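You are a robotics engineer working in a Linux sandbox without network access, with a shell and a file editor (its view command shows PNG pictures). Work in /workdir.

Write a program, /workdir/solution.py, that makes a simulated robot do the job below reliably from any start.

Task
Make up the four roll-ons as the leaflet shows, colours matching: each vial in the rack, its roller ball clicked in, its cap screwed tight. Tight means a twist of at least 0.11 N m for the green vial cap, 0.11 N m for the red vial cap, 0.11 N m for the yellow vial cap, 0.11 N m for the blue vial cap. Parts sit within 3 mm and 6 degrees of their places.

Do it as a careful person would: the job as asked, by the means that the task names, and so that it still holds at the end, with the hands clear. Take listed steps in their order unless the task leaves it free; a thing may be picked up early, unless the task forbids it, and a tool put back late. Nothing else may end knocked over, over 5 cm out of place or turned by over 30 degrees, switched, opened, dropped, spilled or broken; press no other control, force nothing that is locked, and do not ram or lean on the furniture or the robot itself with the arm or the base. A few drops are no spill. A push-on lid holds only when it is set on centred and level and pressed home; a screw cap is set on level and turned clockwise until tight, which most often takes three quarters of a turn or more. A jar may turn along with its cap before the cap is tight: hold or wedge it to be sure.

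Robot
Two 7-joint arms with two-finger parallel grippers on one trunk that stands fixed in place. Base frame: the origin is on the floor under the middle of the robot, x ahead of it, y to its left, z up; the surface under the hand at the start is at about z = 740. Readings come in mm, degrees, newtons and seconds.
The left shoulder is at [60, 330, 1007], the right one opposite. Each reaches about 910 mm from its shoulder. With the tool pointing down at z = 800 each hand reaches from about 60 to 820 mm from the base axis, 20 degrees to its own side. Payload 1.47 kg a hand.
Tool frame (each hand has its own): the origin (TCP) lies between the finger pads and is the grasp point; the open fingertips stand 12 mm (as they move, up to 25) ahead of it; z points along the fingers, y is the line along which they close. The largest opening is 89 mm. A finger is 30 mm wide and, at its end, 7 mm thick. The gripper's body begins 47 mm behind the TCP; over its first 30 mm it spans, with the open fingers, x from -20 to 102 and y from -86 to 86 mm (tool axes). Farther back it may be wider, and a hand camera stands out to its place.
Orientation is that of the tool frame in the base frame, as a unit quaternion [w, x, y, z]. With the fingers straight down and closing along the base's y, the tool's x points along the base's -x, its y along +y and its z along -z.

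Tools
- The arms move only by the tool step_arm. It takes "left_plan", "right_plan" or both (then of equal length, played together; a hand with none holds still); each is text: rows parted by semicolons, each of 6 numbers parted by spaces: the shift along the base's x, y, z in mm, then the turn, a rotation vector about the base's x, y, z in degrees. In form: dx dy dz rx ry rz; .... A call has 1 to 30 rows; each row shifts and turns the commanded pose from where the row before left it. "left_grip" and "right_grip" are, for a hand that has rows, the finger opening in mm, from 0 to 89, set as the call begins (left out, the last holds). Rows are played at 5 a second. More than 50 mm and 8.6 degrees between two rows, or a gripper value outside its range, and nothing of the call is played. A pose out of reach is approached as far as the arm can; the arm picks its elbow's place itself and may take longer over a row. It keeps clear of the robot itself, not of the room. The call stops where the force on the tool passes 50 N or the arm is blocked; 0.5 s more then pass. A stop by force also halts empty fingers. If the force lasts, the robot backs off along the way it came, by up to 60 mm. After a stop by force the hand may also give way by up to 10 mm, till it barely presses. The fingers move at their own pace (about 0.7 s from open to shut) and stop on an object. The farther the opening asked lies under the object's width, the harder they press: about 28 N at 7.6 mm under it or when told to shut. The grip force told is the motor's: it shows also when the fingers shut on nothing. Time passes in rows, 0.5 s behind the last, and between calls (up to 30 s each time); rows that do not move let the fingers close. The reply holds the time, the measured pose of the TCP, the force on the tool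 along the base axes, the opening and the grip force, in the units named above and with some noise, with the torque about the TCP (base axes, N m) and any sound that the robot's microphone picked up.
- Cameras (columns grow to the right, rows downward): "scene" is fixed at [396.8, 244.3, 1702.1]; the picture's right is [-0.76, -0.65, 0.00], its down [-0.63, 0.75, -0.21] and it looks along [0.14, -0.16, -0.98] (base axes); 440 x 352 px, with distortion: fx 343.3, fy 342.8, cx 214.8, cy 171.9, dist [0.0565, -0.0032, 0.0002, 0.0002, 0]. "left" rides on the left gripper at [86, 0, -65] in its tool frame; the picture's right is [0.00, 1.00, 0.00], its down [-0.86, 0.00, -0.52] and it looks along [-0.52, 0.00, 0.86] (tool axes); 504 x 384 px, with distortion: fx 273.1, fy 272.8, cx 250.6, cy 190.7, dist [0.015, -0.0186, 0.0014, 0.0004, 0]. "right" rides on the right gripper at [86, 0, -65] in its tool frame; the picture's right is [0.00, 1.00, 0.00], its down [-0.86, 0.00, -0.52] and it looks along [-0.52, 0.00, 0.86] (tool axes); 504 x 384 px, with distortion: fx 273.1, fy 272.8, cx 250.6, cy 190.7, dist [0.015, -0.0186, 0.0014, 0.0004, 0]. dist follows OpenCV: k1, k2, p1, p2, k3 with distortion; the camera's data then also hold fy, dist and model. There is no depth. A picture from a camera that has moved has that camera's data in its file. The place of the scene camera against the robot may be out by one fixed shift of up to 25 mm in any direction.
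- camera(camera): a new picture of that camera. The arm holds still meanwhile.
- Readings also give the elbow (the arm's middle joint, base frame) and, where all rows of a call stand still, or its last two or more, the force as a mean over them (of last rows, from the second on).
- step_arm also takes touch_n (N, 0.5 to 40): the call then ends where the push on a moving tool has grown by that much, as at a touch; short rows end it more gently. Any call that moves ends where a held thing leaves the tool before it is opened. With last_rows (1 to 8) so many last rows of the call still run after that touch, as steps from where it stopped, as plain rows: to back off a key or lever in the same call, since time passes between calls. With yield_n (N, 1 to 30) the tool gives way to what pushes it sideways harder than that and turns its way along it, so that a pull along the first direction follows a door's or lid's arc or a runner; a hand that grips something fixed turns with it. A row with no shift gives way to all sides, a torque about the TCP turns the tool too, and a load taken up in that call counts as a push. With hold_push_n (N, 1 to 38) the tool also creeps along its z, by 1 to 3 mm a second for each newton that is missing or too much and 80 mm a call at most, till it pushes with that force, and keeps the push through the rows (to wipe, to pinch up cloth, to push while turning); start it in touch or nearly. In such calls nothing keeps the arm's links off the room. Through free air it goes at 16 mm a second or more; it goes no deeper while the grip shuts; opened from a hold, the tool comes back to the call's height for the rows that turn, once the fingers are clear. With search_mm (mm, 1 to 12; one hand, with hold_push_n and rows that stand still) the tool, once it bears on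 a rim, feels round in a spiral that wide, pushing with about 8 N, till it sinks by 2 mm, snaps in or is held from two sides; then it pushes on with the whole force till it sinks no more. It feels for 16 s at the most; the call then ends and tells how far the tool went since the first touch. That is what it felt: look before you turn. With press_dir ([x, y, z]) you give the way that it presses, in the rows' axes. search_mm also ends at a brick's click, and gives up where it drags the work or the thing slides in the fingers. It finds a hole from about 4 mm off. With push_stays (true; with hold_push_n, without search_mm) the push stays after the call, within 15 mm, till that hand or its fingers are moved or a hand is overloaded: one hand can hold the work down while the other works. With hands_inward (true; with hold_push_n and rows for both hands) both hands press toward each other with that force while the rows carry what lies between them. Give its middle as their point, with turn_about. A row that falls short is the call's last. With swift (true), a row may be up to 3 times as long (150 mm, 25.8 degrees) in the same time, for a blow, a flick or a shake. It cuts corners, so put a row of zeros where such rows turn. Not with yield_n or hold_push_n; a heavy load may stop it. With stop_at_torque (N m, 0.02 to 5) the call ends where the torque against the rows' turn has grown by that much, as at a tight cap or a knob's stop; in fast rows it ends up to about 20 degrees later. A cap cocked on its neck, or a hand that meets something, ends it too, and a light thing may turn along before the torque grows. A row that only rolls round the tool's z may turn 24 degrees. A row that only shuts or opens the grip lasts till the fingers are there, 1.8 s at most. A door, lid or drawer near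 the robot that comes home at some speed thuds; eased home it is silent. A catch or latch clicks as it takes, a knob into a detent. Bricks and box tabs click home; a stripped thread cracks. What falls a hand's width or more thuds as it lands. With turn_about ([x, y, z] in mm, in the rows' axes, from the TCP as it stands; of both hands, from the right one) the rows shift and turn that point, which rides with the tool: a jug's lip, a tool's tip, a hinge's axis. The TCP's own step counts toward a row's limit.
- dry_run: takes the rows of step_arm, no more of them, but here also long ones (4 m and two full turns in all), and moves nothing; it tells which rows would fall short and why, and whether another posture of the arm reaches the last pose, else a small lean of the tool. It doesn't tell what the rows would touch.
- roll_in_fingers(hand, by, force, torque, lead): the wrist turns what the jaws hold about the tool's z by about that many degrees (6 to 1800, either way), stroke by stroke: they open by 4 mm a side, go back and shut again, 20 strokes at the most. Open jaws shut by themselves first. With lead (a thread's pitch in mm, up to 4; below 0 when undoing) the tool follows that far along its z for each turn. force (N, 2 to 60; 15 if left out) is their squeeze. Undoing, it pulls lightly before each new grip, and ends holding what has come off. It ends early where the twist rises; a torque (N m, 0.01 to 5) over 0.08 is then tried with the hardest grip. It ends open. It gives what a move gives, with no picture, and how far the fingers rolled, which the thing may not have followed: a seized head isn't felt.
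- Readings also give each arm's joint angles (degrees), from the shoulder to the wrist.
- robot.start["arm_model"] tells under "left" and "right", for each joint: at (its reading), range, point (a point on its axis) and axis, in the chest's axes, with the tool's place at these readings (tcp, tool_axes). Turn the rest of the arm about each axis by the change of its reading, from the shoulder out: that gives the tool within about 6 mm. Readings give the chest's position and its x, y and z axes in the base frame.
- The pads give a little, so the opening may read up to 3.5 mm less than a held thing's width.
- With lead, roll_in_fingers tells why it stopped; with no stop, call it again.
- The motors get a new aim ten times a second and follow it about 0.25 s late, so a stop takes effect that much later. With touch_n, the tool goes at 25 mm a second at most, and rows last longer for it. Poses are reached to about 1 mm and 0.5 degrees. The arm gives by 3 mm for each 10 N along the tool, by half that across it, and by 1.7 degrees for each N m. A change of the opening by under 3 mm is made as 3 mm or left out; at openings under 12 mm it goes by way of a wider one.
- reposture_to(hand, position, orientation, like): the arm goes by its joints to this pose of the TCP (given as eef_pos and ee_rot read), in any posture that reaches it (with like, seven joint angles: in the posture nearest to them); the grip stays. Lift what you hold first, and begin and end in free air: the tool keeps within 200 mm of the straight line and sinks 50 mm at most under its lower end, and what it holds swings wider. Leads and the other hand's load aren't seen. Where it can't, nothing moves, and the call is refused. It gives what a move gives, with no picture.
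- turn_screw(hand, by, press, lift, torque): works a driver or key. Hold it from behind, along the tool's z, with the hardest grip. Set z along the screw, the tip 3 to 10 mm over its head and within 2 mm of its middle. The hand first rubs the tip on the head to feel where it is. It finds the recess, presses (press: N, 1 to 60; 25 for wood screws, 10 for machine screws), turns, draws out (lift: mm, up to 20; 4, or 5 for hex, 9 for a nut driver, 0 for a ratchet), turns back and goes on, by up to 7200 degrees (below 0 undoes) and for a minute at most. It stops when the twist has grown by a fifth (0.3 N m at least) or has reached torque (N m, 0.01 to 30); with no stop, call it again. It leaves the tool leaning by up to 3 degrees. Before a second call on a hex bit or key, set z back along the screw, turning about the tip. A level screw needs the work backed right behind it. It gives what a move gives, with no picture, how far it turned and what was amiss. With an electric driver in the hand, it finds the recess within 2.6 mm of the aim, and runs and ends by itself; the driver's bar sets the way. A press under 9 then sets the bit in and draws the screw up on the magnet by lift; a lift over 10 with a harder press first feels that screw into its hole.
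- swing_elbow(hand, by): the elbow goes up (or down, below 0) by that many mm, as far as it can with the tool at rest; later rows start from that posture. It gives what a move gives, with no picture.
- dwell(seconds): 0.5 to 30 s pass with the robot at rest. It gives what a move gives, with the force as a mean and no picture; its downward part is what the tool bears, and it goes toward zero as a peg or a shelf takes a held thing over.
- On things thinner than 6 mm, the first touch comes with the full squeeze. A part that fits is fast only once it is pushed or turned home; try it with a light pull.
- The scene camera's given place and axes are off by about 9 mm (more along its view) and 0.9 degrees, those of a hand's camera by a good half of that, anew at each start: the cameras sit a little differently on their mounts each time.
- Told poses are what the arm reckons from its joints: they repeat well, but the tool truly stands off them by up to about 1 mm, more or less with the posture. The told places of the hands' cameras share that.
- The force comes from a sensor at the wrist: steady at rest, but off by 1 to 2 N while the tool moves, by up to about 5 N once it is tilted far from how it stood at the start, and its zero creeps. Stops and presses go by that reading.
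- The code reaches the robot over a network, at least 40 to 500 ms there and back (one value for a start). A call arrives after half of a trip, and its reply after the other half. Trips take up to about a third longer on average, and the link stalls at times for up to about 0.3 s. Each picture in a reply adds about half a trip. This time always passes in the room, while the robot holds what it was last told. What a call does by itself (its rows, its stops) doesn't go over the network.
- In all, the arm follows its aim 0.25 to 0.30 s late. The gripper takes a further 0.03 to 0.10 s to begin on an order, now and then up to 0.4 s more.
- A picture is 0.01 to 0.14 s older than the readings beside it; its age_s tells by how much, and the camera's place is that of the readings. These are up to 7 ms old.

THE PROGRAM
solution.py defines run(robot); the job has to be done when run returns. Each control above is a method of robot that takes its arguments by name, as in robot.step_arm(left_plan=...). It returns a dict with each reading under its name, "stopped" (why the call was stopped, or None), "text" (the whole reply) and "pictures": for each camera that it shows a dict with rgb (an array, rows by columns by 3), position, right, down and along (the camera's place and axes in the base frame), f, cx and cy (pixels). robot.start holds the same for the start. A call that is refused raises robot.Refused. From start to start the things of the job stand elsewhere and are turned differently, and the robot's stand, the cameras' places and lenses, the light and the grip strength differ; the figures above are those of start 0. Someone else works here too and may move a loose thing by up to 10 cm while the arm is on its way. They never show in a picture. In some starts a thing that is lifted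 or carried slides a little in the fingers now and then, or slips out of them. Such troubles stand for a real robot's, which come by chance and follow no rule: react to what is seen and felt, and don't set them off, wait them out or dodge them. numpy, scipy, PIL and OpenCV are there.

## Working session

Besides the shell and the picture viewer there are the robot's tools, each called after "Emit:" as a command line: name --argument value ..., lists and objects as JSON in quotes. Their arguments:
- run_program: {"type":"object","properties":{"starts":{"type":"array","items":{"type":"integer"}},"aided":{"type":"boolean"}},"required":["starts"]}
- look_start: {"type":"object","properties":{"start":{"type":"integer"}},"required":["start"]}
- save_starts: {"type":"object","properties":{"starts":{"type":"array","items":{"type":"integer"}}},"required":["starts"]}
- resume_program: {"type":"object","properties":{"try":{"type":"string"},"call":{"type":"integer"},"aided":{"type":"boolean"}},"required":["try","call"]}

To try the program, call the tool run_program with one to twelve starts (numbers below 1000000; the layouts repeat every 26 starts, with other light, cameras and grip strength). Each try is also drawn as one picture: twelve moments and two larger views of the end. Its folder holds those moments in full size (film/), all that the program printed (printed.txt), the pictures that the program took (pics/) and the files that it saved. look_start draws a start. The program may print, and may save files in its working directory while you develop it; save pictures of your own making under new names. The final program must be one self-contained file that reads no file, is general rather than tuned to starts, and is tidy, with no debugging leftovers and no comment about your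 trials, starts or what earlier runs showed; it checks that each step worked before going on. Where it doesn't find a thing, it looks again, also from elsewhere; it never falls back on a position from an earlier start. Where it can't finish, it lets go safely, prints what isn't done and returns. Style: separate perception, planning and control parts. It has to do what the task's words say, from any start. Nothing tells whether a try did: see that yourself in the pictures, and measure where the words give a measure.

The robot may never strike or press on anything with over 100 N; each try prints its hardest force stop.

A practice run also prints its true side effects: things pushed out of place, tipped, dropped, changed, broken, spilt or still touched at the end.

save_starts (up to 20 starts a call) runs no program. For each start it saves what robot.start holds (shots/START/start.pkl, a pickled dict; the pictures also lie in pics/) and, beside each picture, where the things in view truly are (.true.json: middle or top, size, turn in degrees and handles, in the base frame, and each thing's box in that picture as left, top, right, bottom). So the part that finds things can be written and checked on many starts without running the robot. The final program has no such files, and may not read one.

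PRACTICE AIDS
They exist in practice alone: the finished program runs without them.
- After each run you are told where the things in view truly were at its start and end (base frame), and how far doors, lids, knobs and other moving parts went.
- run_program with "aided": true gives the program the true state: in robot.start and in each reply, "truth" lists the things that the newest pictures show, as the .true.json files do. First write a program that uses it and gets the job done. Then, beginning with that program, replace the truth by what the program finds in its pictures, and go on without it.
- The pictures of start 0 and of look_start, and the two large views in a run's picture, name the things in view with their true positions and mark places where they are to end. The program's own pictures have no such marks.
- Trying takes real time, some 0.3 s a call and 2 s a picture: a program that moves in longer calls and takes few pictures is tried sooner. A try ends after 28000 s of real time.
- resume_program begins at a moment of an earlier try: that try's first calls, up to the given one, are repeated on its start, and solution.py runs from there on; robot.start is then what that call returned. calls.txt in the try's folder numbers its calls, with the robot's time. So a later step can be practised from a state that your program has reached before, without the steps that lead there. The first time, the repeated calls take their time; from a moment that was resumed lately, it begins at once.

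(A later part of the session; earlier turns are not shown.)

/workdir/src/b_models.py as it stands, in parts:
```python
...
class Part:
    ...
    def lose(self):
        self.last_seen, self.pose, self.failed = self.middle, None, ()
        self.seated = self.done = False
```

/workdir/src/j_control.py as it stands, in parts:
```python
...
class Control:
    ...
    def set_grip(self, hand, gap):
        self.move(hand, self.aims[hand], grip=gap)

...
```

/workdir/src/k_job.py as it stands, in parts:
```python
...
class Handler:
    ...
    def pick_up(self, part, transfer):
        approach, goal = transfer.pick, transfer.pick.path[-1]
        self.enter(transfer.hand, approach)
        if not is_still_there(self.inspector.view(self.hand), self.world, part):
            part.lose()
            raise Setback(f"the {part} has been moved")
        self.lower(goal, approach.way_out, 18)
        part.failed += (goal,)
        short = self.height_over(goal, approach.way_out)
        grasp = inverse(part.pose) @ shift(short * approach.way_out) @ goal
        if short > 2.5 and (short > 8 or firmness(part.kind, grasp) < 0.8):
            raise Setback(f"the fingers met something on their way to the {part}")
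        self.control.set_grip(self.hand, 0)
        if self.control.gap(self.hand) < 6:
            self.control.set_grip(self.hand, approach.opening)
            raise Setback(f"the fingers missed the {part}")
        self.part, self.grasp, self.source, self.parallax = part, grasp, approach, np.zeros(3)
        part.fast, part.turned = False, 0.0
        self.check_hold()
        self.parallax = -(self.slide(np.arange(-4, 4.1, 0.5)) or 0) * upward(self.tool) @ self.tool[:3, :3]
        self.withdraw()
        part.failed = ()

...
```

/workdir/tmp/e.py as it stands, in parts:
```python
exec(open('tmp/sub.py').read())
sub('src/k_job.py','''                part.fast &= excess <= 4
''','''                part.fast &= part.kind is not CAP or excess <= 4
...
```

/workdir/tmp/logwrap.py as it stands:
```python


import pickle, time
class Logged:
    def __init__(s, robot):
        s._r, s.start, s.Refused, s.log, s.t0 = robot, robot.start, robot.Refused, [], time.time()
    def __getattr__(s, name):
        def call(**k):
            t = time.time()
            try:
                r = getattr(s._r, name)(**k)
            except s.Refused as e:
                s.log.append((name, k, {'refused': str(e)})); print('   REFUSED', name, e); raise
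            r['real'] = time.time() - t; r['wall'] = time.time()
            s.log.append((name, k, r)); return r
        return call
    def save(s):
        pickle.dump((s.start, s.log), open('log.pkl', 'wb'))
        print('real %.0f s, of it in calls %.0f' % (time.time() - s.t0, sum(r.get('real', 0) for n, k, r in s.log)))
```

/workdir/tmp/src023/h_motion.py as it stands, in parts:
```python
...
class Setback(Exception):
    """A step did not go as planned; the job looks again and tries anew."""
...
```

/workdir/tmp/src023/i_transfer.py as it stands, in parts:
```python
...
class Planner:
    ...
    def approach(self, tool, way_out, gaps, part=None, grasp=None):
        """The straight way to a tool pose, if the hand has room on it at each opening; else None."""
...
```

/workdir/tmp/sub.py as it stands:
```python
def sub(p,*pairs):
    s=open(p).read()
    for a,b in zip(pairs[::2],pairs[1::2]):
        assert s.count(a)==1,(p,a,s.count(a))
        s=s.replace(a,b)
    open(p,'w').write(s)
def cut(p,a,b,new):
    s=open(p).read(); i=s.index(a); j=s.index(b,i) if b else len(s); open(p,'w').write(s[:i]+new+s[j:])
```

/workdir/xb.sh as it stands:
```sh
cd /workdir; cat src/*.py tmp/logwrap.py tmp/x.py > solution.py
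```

```bash
cd /workdir && python3 - <<'E'
exec(open('tmp/sub.py').read())
sub('src/k_job.py','''            self.control.set_grip(self.hand, approach.opening)
            raise Setback(f"the fingers missed the {part}")''','''            self.control.set_grip(self.hand, approach.opening)
            part.lose()
            raise Setback(f"the fingers missed the {part}")''')
E
cat tmp/rf.py; python3 tmp/rf.py 024_start69 024_start65 024_start67 2>&1 | cut -c1-220 | head -60
```

```text
exec(open('/workdir/tmp/lg.py').read())
rows=[]
for run in sys.argv[1:]:
    L=Log(run); last=L.st
    for n,name,k,r in L.calls:
        if name=='reposture_to':
            h=k['hand']; a=np.array(last[h+'_joint angles']); b=np.array(k['like']); arm=L.arms[h]
            T=arm.forward(np.linspace(a,b,13))[0]; t=T[:,:3,3]
            astray=np.linalg.norm(t-np.linspace(t[0],t[-1],13),axis=1).max(); sunk=min(t[0,2],t[-1,2])-t[:,2].min()
            o=HANDS[1-HANDS.index(h)]
            rows.append((run[9:],n,h,'refused' in r and r['refused'][:30],a,b,t[0],t[-1],astray,sunk,np.linalg.norm(rotation_between(T[0],T[-1])),arm.room(b[None])[0],np.array(last[o+'_eef_pos']),last[h+'_finger_gap'],None if 'refused' in r else np.array(r[h+'_joint angles'])))
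        if name!='camera' and 'refused' not in r: last=r
pickle.dump(rows,open('tmp/rep.pkl','wb'))
np.set_printoptions(precision=0)
print(len(rows),sum(bool(r[3]) for r in rows))
for r in rows:
    if r[3]: print(r[0],r[1],r[2][0],r[4].astype(int),r[5].astype(int),r[6].astype(int),r[7].astype(int),'ast%.0f snk%.0f rot%.0f room%.0f gap%.0f'%(*r[8:12],r[13]))
660 33
69 62 l [ 118  -44 -124   95   -7   66   75] [ 90   0 -76  91 -20  75 100] [600 410 865] [ 590  278 1161] ast79 snk0 rot51 room52 gap24
69 259 l [ 13  56   8  41   0  79 -64] [-70  39  83 150 152  59 154] [734 103 920] [534 107 975] ast104 snk23 rot99 room4 gap14
69 260 l [ 13  56   8  41   0  79 -64] [-28  47  45  96  76  69  45] [734 103 920] [ 636   36 1009] ast61 snk26 rot174 room56 gap14
69 261 l [ 13  56   8  41   0  79 -64] [-7 51 26 68 38 74 -9] [734 103 920] [661  46 915] ast24 snk21 rot91 room52 gap14
69 263 l [ 10  37   9  54   1  84 -64] [-47  29  57 110  78  55  49] [ 682  120 1030] [ 630  102 1044] ast39 snk24 rot178 room44 gap14
69 264 l [ 10  37   9  54   1  84 -64] [-18  33  33  82  40  70  -7] [ 682  120 1030] [ 644   81 1018] ast19 snk12 rot92 room58 gap14
69 268 l [-46  29  56 110  79  57  49] [-80  47  97 148 158  47 147] [ 630  102 1044] [ 534  107 1030] ast23 snk0 rot179 room3 gap14
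69 311 l [-92 -57  95  93  -7  59  99] [-55 -78 100 130 -49  19 138] [ 645  197 1068] [523  40 909] ast34 snk0 rot56 room23 gap14
69 313 l [-73 -69  97 112 -26  38 117] [-55 -78 100 130 -49  19 138] [604  95 999] [523  40 909] ast12 snk0 rot27 room23 gap14
69 315 l [-64 -75  98 121 -36  28 126] [-55 -78 100 130 -49  19 138] [568  57 956] [523  40 909] ast3 snk0 rot13 room23 gap14
69 316 l [-64 -75  98 121 -36  28 126] [-51 -94 100 134  -5  11 106] [568  57 956] [523  40 909] ast16 snk1 rot13 room7 gap14
69 317 l [-64 -75  98 121 -36  28 126] [-57 -84  99 128 -20  19 116] [568  57 956] [542  48 916] ast4 snk0 rot7 room17 gap14
69 318 l [-64 -75  98 121 -36  28 126] [-61 -80  98 124 -28  24 121] [568  57 956] [554  52 932] ast1 snk0 rot3 room22 gap14
69 320 l [-62 -71  92 122 -35  28 119] [ -50 -100  102  134   15   11   90] [ 568   58 1011] [523  40 909] ast28 snk0 rot13 room1 gap14
69 321 l [-62 -71  92 122 -35  28 119] [-56 -86  97 128 -10  20 104] [ 568   58 1011] [538  39 935] ast7 snk0 rot7 room16 gap14
69 322 l [-62 -71  92 122 -35  28 119] [-59 -78  94 125 -23  24 112] [ 568   58 1011] [551  45 967] ast2 snk0 rot4 room23 gap14
69 395 r [ -42  -25   71  132   28   59 -122] [-73 -59 123 103 -55  57 134] [399 -92 917] [522  56 909] ast76 snk0 rot167 room27 gap14
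69 434 r [-127  -84   72   58   97  100  159] [-106  -83   96   63  118   32   50] [718 -89 920] [745 167 961] ast44 snk1 rot113 room18 gap24
69 437 r [-106  -83   97   62  117   31   50] [-84 -82 121  67 137 -36 -58] [745 167 961] [546 147 895] ast46 snk0 rot89 room18 gap24
69 493 r [-101  -32  109  106   33   65 -107] [-78 -50 130 107 -85  50 150] [ 559 -152  918] [536  99 907] ast104 snk4 rot133 room11 gap24
65 190 l [-123  -53  121   66   43   81  -13] [-51 -75 105 110 -58  26 142] [654  60 921] [ 445 -178  911] ast87 snk25 rot92 room19 gap15
65 192 l [-87 -65 112  88  -5  54  62] [-51 -75 105 110 -58  26 142] [608   3 907] [ 445 -178  911] ast30 snk0 rot58 room19 gap15
65 194 l [-69 -72 107  99 -28  39 100] [-51 -75 105 110 -58  26 142] [549 -95 928] [ 445 -178  911] ast10 snk0 rot29 room19 gap15
65 196 l [-60 -71  92 122 -10  32  75] [-46 -97  97 115 -10  14 110] [551  67 990] [ 445 -178  911] ast24 snk0 rot43 room5 gap15
65 197 l [-60 -71  92 122 -10  32  75] [-53 -84  94 118 -10  23  92] [551  67 990] [513 -65 966] ast6 snk0 rot22 room18 gap15
65 198 l [-60 -71  92 122 -10  32  75] [-57 -77  93 120 -10  28  84] [551  67 990] [537   0 982] ast2 snk0 rot11 room24 gap15
67 192 l [ 11  43  18  63 -13  74 -78] [  40   34   24  107 -121   80  137] [675  83 919] [ 536 -147  963] ast97 snk28 rot129 room23 gap14
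67 312 l [  -5   43   30   94 -131   26  121] [ -21   -5   60  119 -139   11  -10] [750  89 861] [ 514  -59 1081] ast77 snk0 rot168 room21 gap15
67 315 l [ -18   -5   57  120 -138   11  -11] [ -37  -55   89  145 -148   -2 -142] [ 513  -59 1080] [398 104 862] ast77 snk0 rot171 room9 gap15
67 415 r [119  -9 -91 102 -13  41 -11] [ 95  28 -52 110  38  50 -66] [ 620  -85 1138] [409 104 866] ast67 snk0 rot54 room44 gap35
67 446 r [ 88   1 -92 136 103  62 148] [ 113  -49 -105  149  149   52  146] [ 569 -181  994] [ 524 -108  907] ast58 snk0 rot81 room6 gap24
67 503 r [ 121   46 -111  142   56   52  149] [125  57 -95 141 -35  38   0] [ 471 -224  923] [ 500 -243 1000] ast54 snk3 rot127 room14 gap24
67 506 r [125  58 -95 141 -36  38   0] [ 129   70  -79  140 -126   26 -150] [ 500 -242 1000] [498 -65 911] ast43 snk0 rot118 room11 gap24
```

```bash
cd /workdir && sh xb.sh && python3 -m py_compile solution.py; rm -rf runs/019_* runs/018_*
```

```text
(no output)
```

Emit:
run_program --starts '[76,77,78,79,80,81,82,83,84,85,86,87]' --aided true

```text
start 76: the program ran to its end; ended at 1140 s after 551 calls; force stops 0; side effects: none; picture: runs/025_start76/film.png
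truly, at the start (base frame, mm): vial rack middle [566.0, 61.0, 765.0], turned -90.0 degrees; rosemary oil vial middle [587.0, 268.0, 784.0], turned -148.0 degrees; hibiscus oil vial middle [449.0, 256.0, 776.0], turned -37.0 degrees; argan oil vial middle [525.0, 313.0, 784.0], turned -178.0 degrees; mint oil vial middle [724.0, 208.0, 784.0], turned -90.0 degrees; green roller ball middle [655.0, 154.0, 755.0], turned 154.0 degrees; green vial cap middle [724.0, -139.0, 760.0], turned 121.0 degrees; red roller ball middle [729.0, 274.0, 755.0], turned 53.0 degrees; red vial cap middle [506.0, -201.0, 760.0], turned -35.0 degrees; yellow roller ball middle [651.0, -67.0, 755.0], turned -157.0 degrees; yellow vial cap middle [481.0, -89.0, 760.0], turned 102.0 degrees; blue roller ball middle [628.0, -31.0, 755.0], turned -153.0 degrees; blue vial cap middle [618.0, -273.0, 752.0], turned 50.0 degrees; roll-on kit board middle [606.0, 60.0, 749.0], turned -90.0 degrees
truly, at the end (base frame, mm): vial rack middle [566.0, 61.0, 765.0], turned -90.0 degrees; rosemary oil vial middle [577.0, 136.0, 796.0], turned 177.0 degrees; hibiscus oil vial middle [576.0, 86.0, 796.0], turned -3.0 degrees; argan oil vial middle [576.0, 36.0, 796.0], turned 177.0 degrees; mint oil vial middle [576.0, -14.0, 796.0], turned -93.0 degrees; green vial cap middle [577.0, 136.0, 836.0], turned -19.0 degrees; red vial cap middle [576.0, 86.0, 836.0], turned -18.0 degrees; yellow vial cap middle [576.0, 36.0, 836.0], turned -14.0 degrees; blue vial cap middle [576.0, -14.0, 836.0], turned 81.0 degrees
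REFUSED reposture_to it found no way there; nothing moved|REFUSED reposture_to it found no way there; nothing moved|All four roll-ons are made up.|real 1147 s, of it in calls 1043

start 77: the program ran to its end; ended at 1591 s after 717 calls; force stops 0; side effects: none; picture: runs/025_start77/film.png
truly, at the start (base frame, mm): vial rack middle [584.0, -128.0, 765.0], turned 58.0 degrees; rosemary oil vial middle [859.0, 93.0, 752.0], turned -114.0 degrees; hibiscus oil vial middle [555.0, 81.0, 784.0], turned 0.0 degrees; argan oil vial middle [618.0, 100.0, 784.0], turned -70.0 degrees; mint oil vial middle [660.0, 19.0, 784.0], turned -87.0 degrees; green roller ball middle [710.0, -116.0, 755.0], turned -127.0 degrees; green vial cap middle [717.0, -264.0, 760.0], turned 168.0 degrees; red roller ball middle [714.0, -43.0, 755.0], turned 163.0 degrees; red vial cap middle [557.0, -396.0, 760.0], turned 52.0 degrees; yellow roller ball middle [680.0, -266.0, 755.0], turned 140.0 degrees; yellow vial cap middle [561.0, -276.0, 760.0], turned 134.0 degrees; blue roller ball middle [818.0, -339.0, 747.0], turned 30.0 degrees; blue vial cap middle [679.0, -396.0, 760.0], turned -126.0 degrees; roll-on kit board middle [668.0, -140.0, 749.0], turned -90.0 degrees
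truly, at the end (base frame, mm): vial rack middle [584.0, -128.0, 765.0], turned 58.0 degrees; rosemary oil vial middle [536.0, -186.0, 796.0], turned -34.0 degrees; hibiscus oil vial middle [563.0, -144.0, 796.0], turned 145.0 degrees; argan oil vial middle [589.0, -101.0, 796.0], turned -35.0 degrees; mint oil vial middle [616.0, -59.0, 796.0], turned -125.0 degrees; green vial cap middle [536.0, -186.0, 836.0], turned 129.0 degrees; red vial cap middle [563.0, -144.0, 836.0], turned -63.0 degrees; yellow vial cap middle [589.0, -101.0, 836.0], turned -13.0 degrees; blue vial cap middle [616.0, -59.0, 836.0], turned -19.0 degrees
REFUSED reposture_to it found no way there; nothing moved|REFUSED reposture_to it found no way there; nothing moved|All four roll-ons are made up.|real 1525 s, of it in calls 1400

start 78: the program ran to its end; ended at 1571 s after 715 calls; force stops 0; side effects: none; picture: runs/025_start78/film.png
truly, at the start (base frame, mm): vial rack middle [524.0, 25.0, 764.0], turned -7.0 degrees; rosemary oil vial middle [691.0, 288.0, 784.0], turned -46.0 degrees; hibiscus oil vial middle [553.0, 244.0, 784.0], turned 49.0 degrees; argan oil vial middle [504.0, 289.0, 784.0], turned -85.0 degrees; mint oil vial middle [618.0, 272.0, 784.0], turned 55.0 degrees; green roller ball middle [738.0, 260.0, 755.0], turned 96.0 degrees; green vial cap middle [742.0, 12.0, 760.0], turned -174.0 degrees; red roller ball middle [723.0, 211.0, 755.0], turned -2.0 degrees; red vial cap middle [526.0, -165.0, 760.0], turned 137.0 degrees; yellow roller ball middle [724.0, -86.0, 755.0], turned 14.0 degrees; yellow vial cap middle [491.0, -119.0, 760.0], turned -145.0 degrees; blue roller ball middle [724.0, 93.0, 755.0], turned -45.0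 degrees; blue vial cap middle [594.0, -271.0, 752.0], turned -148.0 degrees; roll-on kit board middle [618.0, 60.0, 749.0], turned -90.0 degrees
truly, at the end (base frame, mm): vial rack middle [524.0, 26.0, 764.0], turned -7.0 degrees; rosemary oil vial middle [451.0, 46.0, 793.0], turned 80.0 degrees; hibiscus oil vial middle [500.0, 39.0, 794.0], turned 170.0 degrees; argan oil vial middle [550.0, 33.0, 795.0], turned -9.0 degrees; mint oil vial middle [599.0, 26.0, 796.0], turned -100.0 degrees; green vial cap middle [450.0, 46.0, 833.0], turned 26.0 degrees; red vial cap middle [499.0, 39.0, 834.0], turned -78.0 degrees; yellow vial cap middle [549.0, 33.0, 835.0], turned -85.0 degrees; blue roller ball middle [599.0, 26.0, 836.0], turned 92.0 degrees; blue vial cap middle [599.0, 26.0, 836.0], turned -78.0 degrees
Setback: the green vial does not sit in the fingers as it should.|Setback: the blue vial does not sit in the fingers as it should.|Setback: the blue vial does not sit in the fingers as it should.|REFUSED reposture_to it found no way there; nothing moved|All four roll-ons are made up.|real 1528 s, of it in calls 1411

start 79: the program ran to its end; ended at 1329 s after 655 calls; force stops 0; side effects: none; picture: runs/025_start79/film.png
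truly, at the start (base frame, mm): vial rack middle [539.0, 9.0, 764.0], turned 163.0 degrees; rosemary oil vial middle [629.0, 285.0, 776.0], turned 53.0 degrees; hibiscus oil vial middle [491.0, 143.0, 784.0], turned 155.0 degrees; argan oil vial middle [568.0, 200.0, 784.0], turned -70.0 degrees; mint oil vial middle [629.0, 178.0, 784.0], turned -59.0 degrees; green roller ball middle [730.0, -15.0, 755.0], turned -177.0 degrees; green vial cap middle [715.0, -249.0, 760.0], turned -24.0 degrees; red roller ball middle [626.0, 140.0, 755.0], turned -168.0 degrees; red vial cap middle [549.0, -248.0, 760.0], turned 23.0 degrees; yellow roller ball middle [689.0, 173.0, 755.0], turned -15.0 degrees; yellow vial cap middle [550.0, -151.0, 760.0], turned 13.0 degrees; blue roller ball middle [739.0, 37.0, 755.0], turned -118.0 degrees; blue vial cap middle [592.0, -152.0, 760.0], turned -89.0 degrees; roll-on kit board middle [618.0, -40.0, 749.0], turned -90.0 degrees
truly, at the end (base frame, mm): vial rack middle [539.0, 9.0, 764.0], turned 162.0 degrees; rosemary oil vial middle [607.0, -23.0, 796.0], turned -20.0 degrees; hibiscus oil vial middle [559.0, -9.0, 795.0], turned -109.0 degrees; argan oil vial middle [512.0, 7.0, 794.0], turned 160.0 degrees; mint oil vial middle [464.0, 22.0, 794.0], turned -20.0 degrees; green vial cap middle [606.0, -23.0, 836.0], turned 128.0 degrees; red vial cap middle [559.0, -9.0, 835.0], turned 55.0 degrees; yellow vial cap middle [511.0, 7.0, 834.0], turned 90.0 degrees; blue vial cap middle [463.0, 22.0, 834.0], turned -33.0 degrees
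REFUSED reposture_to it found no way there; nothing moved|All four roll-ons are made up.|real 1362 s, of it in calls 1241

start 80: the program ran to its end; ended at 1241 s after 674 calls; force stops 0; side effects: none; picture: runs/025_start80/film.png
truly, at the start (base frame, mm): vial rack middle [578.0, -40.0, 765.0], turned -90.0 degrees; rosemary oil vial middle [658.0, 306.0, 776.0], turned -50.0 degrees; hibiscus oil vial middle [504.0, 114.0, 784.0], turned -91.0 degrees; argan oil vial middle [431.0, 250.0, 752.0], turned -52.0 degrees; mint oil vial middle [663.0, -83.0, 784.0], turned -15.0 degrees; green roller ball middle [660.0, -131.0, 755.0], turned -25.0 degrees; green vial cap middle [661.0, -22.0, 760.0], turned 163.0 degrees; red roller ball middle [654.0, 111.0, 755.0], turned 157.0 degrees; red vial cap middle [451.0, -234.0, 752.0], turned 178.0 degrees; yellow roller ball middle [725.0, 153.0, 755.0], turned 147.0 degrees; yellow vial cap middle [575.0, -195.0, 760.0], turned 147.0 degrees; blue roller ball middle [733.0, -232.0, 755.0], turned 171.0 degrees; blue vial cap middle [587.0, -354.0, 752.0], turned -174.0 degrees; roll-on kit board middle [618.0, -40.0, 749.0], turned -90.0 degrees
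truly, at the end (base frame, mm): vial rack middle [577.0, -49.0, 765.0], turned -90.0 degrees; rosemary oil vial middle [587.0, 26.0, 796.0], turned -3.0 degrees; hibiscus oil vial middle [587.0, -24.0, 796.0], turned -92.0 degrees; argan oil vial middle [587.0, -74.0, 796.0], turned -2.0 degrees; mint oil vial middle [587.0, -124.0, 796.0], turned -92.0 degrees; green vial cap middle [587.0, 26.0, 836.0], turned 12.0 degrees; red vial cap middle [587.0, -24.0, 836.0], turned 155.0 degrees; yellow vial cap middle [587.0, -74.0, 836.0], turned -38.0 degrees; blue vial cap middle [587.0, -124.0, 836.0], turned -59.0 degrees
Setback: the fingers missed the yellow vial.|REFUSED reposture_to it found no way there; nothing moved|All four roll-ons are made up.|real 1345 s, of it in calls 1218

start 81: the program ran to its end; ended at 1171 s after 647 calls; force stops 0; side effects: none; picture: runs/025_start81/film.png
truly, at the start (base frame, mm): vial rack middle [575.0, 37.0, 765.0], turned -88.0 degrees; rosemary oil vial middle [627.0, 405.0, 776.0], turned 95.0 degrees; hibiscus oil vial middle [489.0, 222.0, 784.0], turned 154.0 degrees; argan oil vial middle [483.0, 296.0, 784.0], turned -96.0 degrees; mint oil vial middle [661.0, 55.0, 784.0], turned 45.0 degrees; green roller ball middle [716.0, 135.0, 755.0], turned 164.0 degrees; green vial cap middle [640.0, -104.0, 760.0], turned 76.0 degrees; red roller ball middle [709.0, -138.0, 755.0], turned 130.0 degrees; red vial cap middle [566.0, -184.0, 760.0], turned 105.0 degrees; yellow roller ball middle [652.0, 96.0, 755.0], turned -109.0 degrees; yellow vial cap middle [532.0, -113.0, 760.0], turned 73.0 degrees; blue roller ball middle [646.0, 225.0, 755.0], turned 133.0 degrees; blue vial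 cap middle [668.0, -306.0, 752.0], turned 72.0 degrees; roll-on kit board middle [615.0, 38.0, 749.0], turned -88.0 degrees
truly, at the end (base frame, mm): vial rack middle [575.0, 37.0, 765.0], turned -88.0 degrees; rosemary oil vial middle [583.0, 112.0, 796.0], turned 179.0 degrees; hibiscus oil vial middle [585.0, 62.0, 796.0], turned 179.0 degrees; argan oil vial middle [586.0, 12.0, 796.0], turned -91.0 degrees; mint oil vial middle [587.0, -38.0, 796.0], turned 89.0 degrees; green vial cap middle [583.0, 112.0, 836.0], turned 15.0 degrees; red vial cap middle [585.0, 62.0, 836.0], turned 22.0 degrees; yellow vial cap middle [586.0, 12.0, 836.0], turned 26.0 degrees; blue vial cap middle [587.0, -38.0, 836.0], turned -135.0 degrees
Setback: the fingers missed the red roller ball.|REFUSED reposture_to it found no way there; nothing moved|All four roll-ons are made up.|real 1252 s, of it in calls 1128

start 82: the program ran to its end; ended at 1380 s after 665 calls; force stops 0; side effects: none; picture: runs/025_start82/film.png
truly, at the start (base frame, mm): vial rack middle [543.0, -19.0, 764.0], turned -168.0 degrees; rosemary oil vial middle [699.0, 364.0, 776.0], turned -13.0 degrees; hibiscus oil vial middle [454.0, 199.0, 776.0], turned 142.0 degrees; argan oil vial middle [503.0, 263.0, 784.0], turned 102.0 degrees; mint oil vial middle [684.0, -85.0, 784.0], turned -28.0 degrees; green roller ball middle [700.0, 110.0, 755.0], turned 89.0 degrees; green vial cap middle [717.0, -146.0, 760.0], turned 55.0 degrees; red roller ball middle [736.0, 159.0, 755.0], turned -137.0 degrees; red vial cap middle [510.0, -215.0, 760.0], turned 114.0 degrees; yellow roller ball middle [652.0, 220.0, 755.0], turned -72.0 degrees; yellow vial cap middle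 [417.0, -117.0, 752.0], turned 13.0 degrees; blue roller ball middle [672.0, 72.0, 755.0], turned 168.0 degrees; blue vial cap middle [663.0, -330.0, 752.0], turned 153.0 degrees; roll-on kit board middle [618.0, 10.0, 749.0], turned -90.0 degrees
truly, at the end (base frame, mm): vial rack middle [543.0, -20.0, 764.0], turned -168.0 degrees; rosemary oil vial middle [618.0, -14.0, 796.0], turned 9.0 degrees; hibiscus oil vial middle [569.0, -24.0, 795.0], turned -81.0 degrees; argan oil vial middle [521.0, -34.0, 794.0], turned 10.0 degrees; mint oil vial middle [472.0, -45.0, 794.0], turned -171.0 degrees; green vial cap middle [618.0, -14.0, 836.0], turned 119.0 degrees; red vial cap middle [569.0, -24.0, 835.0], turned 115.0 degrees; yellow vial cap middle [520.0, -34.0, 835.0], turned -172.0 degrees; blue vial cap middle [471.0, -45.0, 834.0], turned -46.0 degrees
REFUSED reposture_to it found no way there; nothing moved|All four roll-ons are made up.|real 1374 s, of it in calls 1257

start 83: the program ran to its end; ended at 1075 s after 598 calls; force stops 0; side effects: none; picture: runs/025_start83/film.png
truly, at the start (base frame, mm): vial rack middle [532.0, -59.0, 765.0], turned -81.0 degrees; rosemary oil vial middle [630.0, 245.0, 784.0], turned -28.0 degrees; hibiscus oil vial middle [526.0, 139.0, 784.0], turned -16.0 degrees; argan oil vial middle [542.0, 193.0, 784.0], turned -39.0 degrees; mint oil vial middle [647.0, -102.0, 784.0], turned 9.0 degrees; green roller ball middle [613.0, 139.0, 755.0], turned 161.0 degrees; green vial cap middle [669.0, -180.0, 760.0], turned 129.0 degrees; red roller ball middle [719.0, -37.0, 755.0], turned 104.0 degrees; red vial cap middle [454.0, -282.0, 756.0], turned -125.0 degrees; yellow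 roller ball middle [689.0, 174.0, 755.0], turned -69.0 degrees; yellow vial cap middle [492.0, -220.0, 760.0], turned -144.0 degrees; blue roller ball middle [718.0, -177.0, 755.0], turned 121.0 degrees; blue vial cap middle [662.0, -373.0, 752.0], turned 115.0 degrees; roll-on kit board middle [606.0, -38.0, 749.0], turned -92.0 degrees
truly, at the end (base frame, mm): vial rack middle [533.0, -59.0, 765.0], turned -81.0 degrees; rosemary oil vial middle [531.0, 16.0, 796.0], turned 6.0 degrees; hibiscus oil vial middle [539.0, -33.0, 796.0], turned 6.0 degrees; argan oil vial middle [546.0, -82.0, 796.0], turned 6.0 degrees; mint oil vial middle [554.0, -132.0, 796.0], turned 6.0 degrees; green vial cap middle [531.0, 16.0, 836.0], turned -9.0 degrees; red vial cap middle [539.0, -33.0, 836.0], turned 22.0 degrees; yellow vial cap middle [546.0, -82.0, 836.0], turned 14.0 degrees; blue vial cap middle [554.0, -132.0, 836.0], turned 112.0 degrees
REFUSED reposture_to it found no way there; nothing moved|REFUSED reposture_to it found no way there; nothing moved|REFUSED reposture_to it found no way there; nothing moved|REFUSED reposture_to it found no way there; nothing moved|All four roll-ons are made up.|real 1097 s, of it in calls 1015

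start 84: the program ran to its end; ended at 1247 s after 674 calls; force stops 0; side effects: none; picture: runs/025_start84/film.png
truly, at the start (base frame, mm): vial rack middle [520.0, 4.0, 764.0], turned 36.0 degrees; rosemary oil vial middle [766.0, 270.0, 752.0], turned -168.0 degrees; hibiscus oil vial middle [475.0, 181.0, 784.0], turned 127.0 degrees; argan oil vial middle [489.0, 253.0, 784.0], turned -25.0 degrees; mint oil vial middle [768.0, -95.0, 773.0], turned -179.0 degrees; green roller ball middle [705.0, -138.0, 755.0], turned 69.0 degrees; green vial cap middle [704.0, -177.0, 760.0], turned 131.0 degrees; red roller ball middle [614.0, 195.0, 755.0], turned -16.0 degrees; red vial cap middle [534.0, -274.0, 760.0], turned -42.0 degrees; yellow roller ball middle [647.0, 208.0, 755.0], turned 9.0 degrees; yellow vial cap middle [439.0, -131.0, 752.0], turned 166.0 degrees; blue roller ball middle [755.0, 84.0, 747.0], turned -153.0 degrees; blue vial cap middle [610.0, -330.0, 752.0], turned -90.0 degrees; roll-on kit board middle [603.0, -4.0, 749.0], turned -87.0 degrees
truly, at the end (base frame, mm): vial rack middle [519.0, 4.0, 764.0], turned 36.0 degrees; rosemary oil vial middle [452.0, -32.0, 794.0], turned -56.0 degrees; hibiscus oil vial middle [492.0, -2.0, 794.0], turned 34.0 degrees; argan oil vial middle [533.0, 27.0, 795.0], turned -146.0 degrees; mint oil vial middle [573.0, 57.0, 796.0], turned 124.0 degrees; green vial cap middle [451.0, -32.0, 834.0], turned -21.0 degrees; red vial cap middle [492.0, -3.0, 834.0], turned 108.0 degrees; yellow vial cap middle [532.0, 27.0, 835.0], turned -58.0 degrees; blue roller ball middle [572.0, 57.0, 836.0], turned 126.0 degrees; blue vial cap middle [572.0, 57.0, 836.0],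 turned -70.0 degrees
REFUSED reposture_to it found no way there; nothing moved|All four roll-ons are made up.|real 1290 s, of it in calls 1157

start 85: the program ran to its end; ended at 1622 s after 738 calls; force stops 0; side effects: none; picture: runs/025_start85/film.png
truly, at the start (base frame, mm): vial rack middle [579.0, 14.0, 765.0], turned -101.0 degrees; rosemary oil vial middle [773.0, 338.0, 776.0], turned -18.0 degrees; hibiscus oil vial middle [617.0, 239.0, 784.0], turned 98.0 degrees; argan oil vial middle [569.0, 242.0, 784.0], turned -60.0 degrees; mint oil vial middle [757.0, 178.0, 784.0], turned -130.0 degrees; green roller ball middle [706.0, 121.0, 755.0], turned -162.0 degrees; green vial cap middle [790.0, -98.0, 759.0], turned 79.0 degrees; red roller ball middle [810.0, 207.0, 747.0], turned -66.0 degrees; red vial cap middle [564.0, -238.0, 760.0], turned 70.0 degrees; yellow roller ball middle [664.0, -63.0, 755.0], turned 89.0 degrees; yellow vial cap middle [598.0, -157.0, 760.0], turned 100.0 degrees; blue roller ball middle [693.0, -156.0, 755.0], turned -180.0 degrees; blue vial cap middle [633.0, -240.0, 760.0], turned 140.0 degrees; roll-on kit board middle [670.0, 8.0, 749.0], turned -89.0 degrees
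truly, at the end (base frame, mm): vial rack middle [580.0, 14.0, 765.0], turned -102.0 degrees; rosemary oil vial middle [604.0, 86.0, 796.0], turned -104.0 degrees; hibiscus oil vial middle [594.0, 37.0, 796.0], turned 166.0 degrees; argan oil vial middle [584.0, -12.0, 796.0], turned -14.0 degrees; mint oil vial middle [574.0, -61.0, 796.0], turned 167.0 degrees; green vial cap middle [604.0, 86.0, 836.0], turned -18.0 degrees; red vial cap middle [594.0, 37.0, 836.0], turned 0.0 degrees; yellow vial cap middle [584.0, -12.0, 836.0], turned -18.0 degrees; blue vial cap middle [574.0, -61.0, 836.0], turned 130.0 degrees
REFUSED reposture_to it found no way there; nothing moved|Setback: the fingers met something on their way to the red roller ball.|Setback: the fingers met something on their way to the red roller ball.|Setback: the fingers met something on their way to the red roller ball.|Setback: the fingers met something on their way to the red roller ball.|Setback: the fingers met something on their way to the red roller ball.|All four roll-ons are made up.|real 1627 s, of it in calls 1493

start 86: the program ran to its end; ended at 1182 s after 659 calls; force stops 0; side effects: none; picture: runs/025_start86/film.png
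truly, at the start (base frame, mm): vial rack middle [520.0, 103.0, 764.0], turned -30.0 degrees; rosemary oil vial middle [755.0, 372.0, 776.0], turned -115.0 degrees; hibiscus oil vial middle [529.0, 235.0, 784.0], turned 128.0 degrees; argan oil vial middle [538.0, 297.0, 784.0], turned 113.0 degrees; mint oil vial middle [746.0, 173.0, 784.0], turned 37.0 degrees; green roller ball middle [766.0, -74.0, 747.0], turned -4.0 degrees; green vial cap middle [694.0, -64.0, 760.0], turned -70.0 degrees; red roller ball middle [715.0, -131.0, 755.0], turned 65.0 degrees; red vial cap middle [519.0, -134.0, 760.0], turned -4.0 degrees; yellow roller ball middle [669.0, 1.0, 755.0], turned 22.0 degrees; yellow vial cap middle [559.0, -70.0, 760.0], turned 36.0 degrees; blue roller ball middle [743.0, 68.0, 755.0], turned 2.0 degrees; blue vial cap middle [624.0, -255.0, 752.0], turned 96.0 degrees; roll-on kit board middle [618.0, 60.0, 749.0], turned -90.0 degrees
truly, at the end (base frame, mm): vial rack middle [520.0, 104.0, 764.0], turned -30.0 degrees; rosemary oil vial middle [459.0, 150.0, 793.0], turned 58.0 degrees; hibiscus oil vial middle [503.0, 125.0, 794.0], turned 58.0 degrees; argan oil vial middle [546.0, 100.0, 795.0], turned -32.0 degrees; mint oil vial middle [589.0, 74.0, 796.0], turned 57.0 degrees; green vial cap middle [458.0, 150.0, 833.0], turned 50.0 degrees; red vial cap middle [502.0, 125.0, 834.0], turned 81.0 degrees; yellow vial cap middle [545.0, 100.0, 835.0], turned -99.0 degrees; blue vial cap middle [588.0, 74.0, 836.0], turned 95.0 degrees
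REFUSED reposture_to it found no way there; nothing moved|Setback: the green roller ball did not click in.|All four roll-ons are made up.|real 1246 s, of it in calls 1144

start 87: the program ran to its end; ended at 1540 s after 663 calls; force stops 0; side effects: none; picture: runs/025_start87/film.png
truly, at the start (base frame, mm): vial rack middle [571.0, -112.0, 765.0], turned 94.0 degrees; rosemary oil vial middle [652.0, 135.0, 784.0], turned -52.0 degrees; hibiscus oil vial middle [415.0, 49.0, 752.0], turned 52.0 degrees; argan oil vial middle [568.0, 100.0, 784.0], turned -70.0 degrees; mint oil vial middle [601.0, 41.0, 784.0], turned 42.0 degrees; green roller ball middle [737.0, -77.0, 755.0], turned -176.0 degrees; green vial cap middle [614.0, -339.0, 760.0], turned 163.0 degrees; red roller ball middle [656.0, -267.0, 755.0], turned -153.0 degrees; red vial cap middle [531.0, -356.0, 760.0], turned 137.0 degrees; yellow roller ball middle [728.0, -313.0, 755.0], turned 123.0 degrees; yellow vial cap middle [533.0, -274.0, 760.0], turned -47.0 degrees; blue roller ball middle [657.0, -147.0, 755.0], turned 169.0 degrees; blue vial cap middle [741.0, -395.0, 760.0], turned 141.0 degrees; roll-on kit board middle [618.0, -140.0, 749.0], turned -90.0 degrees
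truly, at the end (base frame, mm): vial rack middle [572.0, -112.0, 765.0], turned 94.0 degrees; rosemary oil vial middle [567.0, -188.0, 796.0], turned -178.0 degrees; hibiscus oil vial middle [563.0, -138.0, 796.0], turned 1.0 degrees; argan oil vial middle [560.0, -88.0, 796.0], turned 1.0 degrees; mint oil vial middle [557.0, -38.0, 796.0], turned 1.0 degrees; green vial cap middle [567.0, -188.0, 836.0], turned 119.0 degrees; red vial cap middle [563.0, -138.0, 836.0], turned -11.0 degrees; yellow vial cap middle [560.0, -88.0, 836.0], turned -42.0 degrees; blue vial cap middle [557.0, -38.0, 836.0], turned -18.0 degrees
REFUSED reposture_to it found no way there; nothing moved|REFUSED reposture_to it found no way there; nothing moved|Setback: the fingers missed the yellow cap.|Setback: the right arm was stopped: stopped (right hand): the held thing left the tool; th|REFUSED reposture_to it found no way there; nothing moved|All four roll-ons are made up.|real 1540 s, of it in calls 1412
```

```bash
cd /workdir; cp -r src tmp/src025; grep -v -E "REFUSED|track_roll|excess|track_rack" runs/025_start85/trace.txt | grep -A3 -B1 -E "red roller|Setback" | cut -c1-170 | head -80
```

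```text
 210  462s fit_in() -> None gap 24.4
 220  479s track_part(red roller ball) -> 0.39 moved [-3.3 -0.4  0. ] turned 31.6
 220  480s transfer(red roller ball) -> left tilt45 open26 cost141 STOPOVER 
 224  485s is_still_there(red roller ball) -> True 
 226  490s lower() -> True height 7.7 lateral 0.8 force [-0.7 -0.4  0.2]
Setback: the fingers met something on their way to the red roller ball.
 227  492s recover() -> None gap 26.0
 237  508s track_part(yellow roller ball) -> 0.68 moved [ 0.4 -0.3 -0. ] turned 3.3
 237  509s transfer(yellow roller ball) -> right tilt8 open31 cost20 
--
 301  636s fit_in() -> None gap 24.4
 314  655s track_part(red roller ball) -> 0.61 moved [0.2 0.2 0. ] turned 0.4
 314  657s transfer(red roller ball) -> left tilt45 open26 cost154 STOPOVER 
 319  663s is_still_there(red roller ball) -> True 
 323  669s lower() -> True height 5.1 lateral 0.6 force [-0.2 -0.4 -0.1]
Setback: the fingers met something on their way to the red roller ball.
 324  671s recover() -> None gap 25.6
 334  687s track_part(red roller ball) -> 0.77 moved [-0.4  0.4  0. ] turned 1.9
 334  689s transfer(red roller ball) -> left tilt31 open20 cost265 STOPOVER 
 338  693s is_still_there(red roller ball) -> True 
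 343  700s lower() -> True height 4.9 lateral 0.6 force [-0.1 -0.4  0. ]
Setback: the fingers met something on their way to the red roller ball.
 344  702s recover() -> None gap 20.0
 354  718s track_part(red roller ball) -> 0.61 moved [0.4 0.5 0. ] turned 1.4
 354  719s transfer(red roller ball) -> left tilt45 open26 cost152 STOPOVER 
 354  719s obstacle_to(red roller ball) -> None 
 359  725s is_still_there(red roller ball) -> True 
 361  730s lower() -> True height 3.7 lateral 1.1 force [-0.2 -0.3  0.4]
Setback: the fingers met something on their way to the red roller ball.
 362  731s recover() -> None gap 25.6
 372  749s track_part(red roller ball) -> 0.77 moved [-0.4 -0.8  0. ] turned 2.0
 372  750s transfer(red roller ball) -> left tilt31 open22 cost210 STOPOVER 
 372  750s obstacle_to(red roller ball) -> None 
 376  758s is_still_there(red roller ball) -> True 
 381  765s lower() -> True height 3.7 lateral 0.3 force [-0.2 -0.4  0.1]
Setback: the fingers met something on their way to the red roller ball.
 382  767s recover() -> None gap 22.0
 392  785s track_part(red roller ball) -> 0.72 moved [0.3 0.1 0. ] turned 0.6
 392  786s transfer(red roller ball) -> left tilt45 open26 cost82 STOPOVER 
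 392  786s obstacle_to(red roller ball) -> None 
 397  793s is_still_there(red roller ball) -> True 
 402  800s lower() -> False height 0.9 lateral 0.3 force [ 0.3 -0.4 -0.1]
 404  802s slide_in_fingers(red roller ball) -> -3.00 
 405  805s pick_up(red roller ball) -> None gap 14.8
 411  824s lower() -> False height -1.4 lateral 0.1 force [-0.1 -0.6  0.4]
 413  827s put_down() -> None gap 24.4
 420  834s track_part(red roller ball) -> 0.33 moved [0.3 0.4 0. ] turned 3.2
 420  835s transfer(red roller ball) -> right tilt0 open31 cost0 
 425  842s is_still_there(red roller ball) -> True 
 430  849s lower() -> False height -0.4 lateral 0.6 force [-0.8  0.1 -0.1]
 432  850s slide_in_fingers(red roller ball) -> 1.00 
 433  853s pick_up(red roller ball) -> None gap 14.8
 434  854s slide_in_fingers(red roller ball) -> 0.00 
 440  865s slide_in_fingers(red roller ball) -> -1.00 
 443  873s lower() -> True height -1.3 lateral 0.5 force [-0.8  0.1  0.2]
 443  873s feel_in() -> -1.30 
 452  893s press_home() -> True gap 14.4
```

```bash
cd /workdir && grep -v -E "REFUSED|track_roll|track_rack" runs/025_start86/trace.txt | grep -B22 -A22 -E "Setback" | cut -c1-150; echo; grep -v -E "REFUSED|track_roll|track_rack|excess" runs/025_start78/trace.txt | grep -B6 -E "Setback" | cut -c1-150
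```

```text
 325  543s slide_in_fingers(green roller ball) -> 0.00 
 326  545s pick_up(green roller ball) -> None gap 23.7
 333  559s lower() -> False height -0.4 lateral 0.2 force [ 0.   0.4 -1. ]
 335  561s put_down() -> None gap 33.1
 343  569s track_part(green roller ball) -> 0.18 moved [0.4 0.8 0. ] turned 9.0
 346  572s track_part(green roller ball) -> 0.53 moved [ 0.3 -0.3  0. ] turned 1.2
 346  573s transfer(green roller ball) -> right tilt8 open31 cost0 
 350  577s is_still_there(green roller ball) -> True 
 355  583s lower() -> False height -0.1 lateral 0.5 force [ 1.  -0.4  0.3]
 357  584s slide_in_fingers(green roller ball) -> -1.50 
 358  586s pick_up(green roller ball) -> None gap 14.7
 359  587s slide_in_fingers(green roller ball) -> 0.00 
 366  596s slide_in_fingers(green roller ball) -> -0.50 
 371  605s lower() -> True height -0.6 lateral 0.5 force [ 3.  -1.3  1.7]
 371  605s feel_in() -> -0.56 
 383  625s press_home() -> False gap 14.7
 385  628s fit_in() -> None gap 24.4
 392  638s excess_height(green roller ball) -> 0.00 neck off [-0.4 -0.3]
 392  638s excess_height(red roller ball) -> 0.00 neck off [-0.2 -0. ]
 392  638s excess_height(yellow roller ball) -> 0.00 neck off [-0.3 -0. ]
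 392  639s excess_height(blue roller ball) -> 1.50 neck off [-0.8 -0.5]
 400  651s lower() -> False height -1.5 lateral 0.3 force [-0.3  0.2  4.6]
Setback: the green roller ball did not click in.
 401  652s recover() -> None gap 0.0
 406  658s excess_height(green roller ball) -> 1.50 neck off [-0.6 -0.6]
 406  658s excess_height(red roller ball) -> 1.50 neck off [-0.1  0.2]
 406  658s excess_height(yellow roller ball) -> 0.00 neck off [-0.3 -0. ]
 406  659s excess_height(blue roller ball) -> 1.50 neck off [-0.4 -0.5]
 415  673s lower() -> True height 0.5 lateral 0.8 force [ 0.7 -0.3  0.9]
 425  688s press_home() -> True gap 0.0
 426  689s click_in(green roller ball) -> None gap 0.0
 431  698s excess_height(green roller ball) -> 1.50 neck off [-0.2  0.1]
 431  698s excess_height(red roller ball) -> 1.50 neck off [-0.3 -0.2]
 431  699s excess_height(yellow roller ball) -> 0.00 neck off [-0.1  0.1]
 431  699s excess_height(blue roller ball) -> 1.50 neck off [-0.6 -0.5]
 436  706s track_part(green cap) -> 0.50 moved [-0.6  0.5  0. ] turned 0.2
 436  708s transfer(green cap) -> left tilt0 open40 cost0 
 440  712s is_still_there(green cap) -> True 
 442  718s lower() -> False height 0.3 lateral 0.9 force [0.1 0.2 0.7]
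 444  719s slide_in_fingers(green cap) -> -2.00 
 445  721s pick_up(green cap) -> None gap 23.7
 446  722s slide_in_fingers(green cap) -> 0.00 
 452  736s slide_in_fingers(green cap) -> 1.00 
 455  745s lower() -> True height 1.6 lateral 0.7 force [0.1 0.3 1.3]
 455  745s feel_in() -> 1.63 

  46  126s transfer(green vial) -> left tilt0 open40 cost0 
  49  130s is_still_there(green vial) -> True 
  51  134s lower() -> False height -0.1 lateral 0.3 force [ 0.  -0.2  0.2]
  53  137s slide_in_fingers(green vial) -> -1.50 
  54  140s pick_up(green vial) -> None gap 24.1
  55  141s slide_in_fingers(green vial) -> 25.00 
Setback: the green vial does not sit in the fingers as it should.
--
 148  321s transfer(blue vial) -> left tilt0 open40 cost0 
 151  325s is_still_there(blue vial) -> True 
 156  332s lower() -> False height 0.1 lateral 0.2 force [ 0.  -0.2  0.2]
 158  336s slide_in_fingers(blue vial) -> -3.00 
 159  340s pick_up(blue vial) -> None gap 24.1
 160  341s slide_in_fingers(blue vial) -> 29.50 
Setback: the blue vial does not sit in the fingers as it should.
--
 214  444s transfer(blue vial) -> left tilt0 open40 cost0 
 218  451s is_still_there(blue vial) -> True 
 223  459s lower() -> False height -0.4 lateral 0.7 force [ 0.2 -0.2  0. ]
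 225  461s slide_in_fingers(blue vial) -> -1.00 
 226  465s pick_up(blue vial) -> None gap 24.1
 227  465s slide_in_fingers(blue vial) -> 27.00 
Setback: the blue vial does not sit in the fingers as it should.
```

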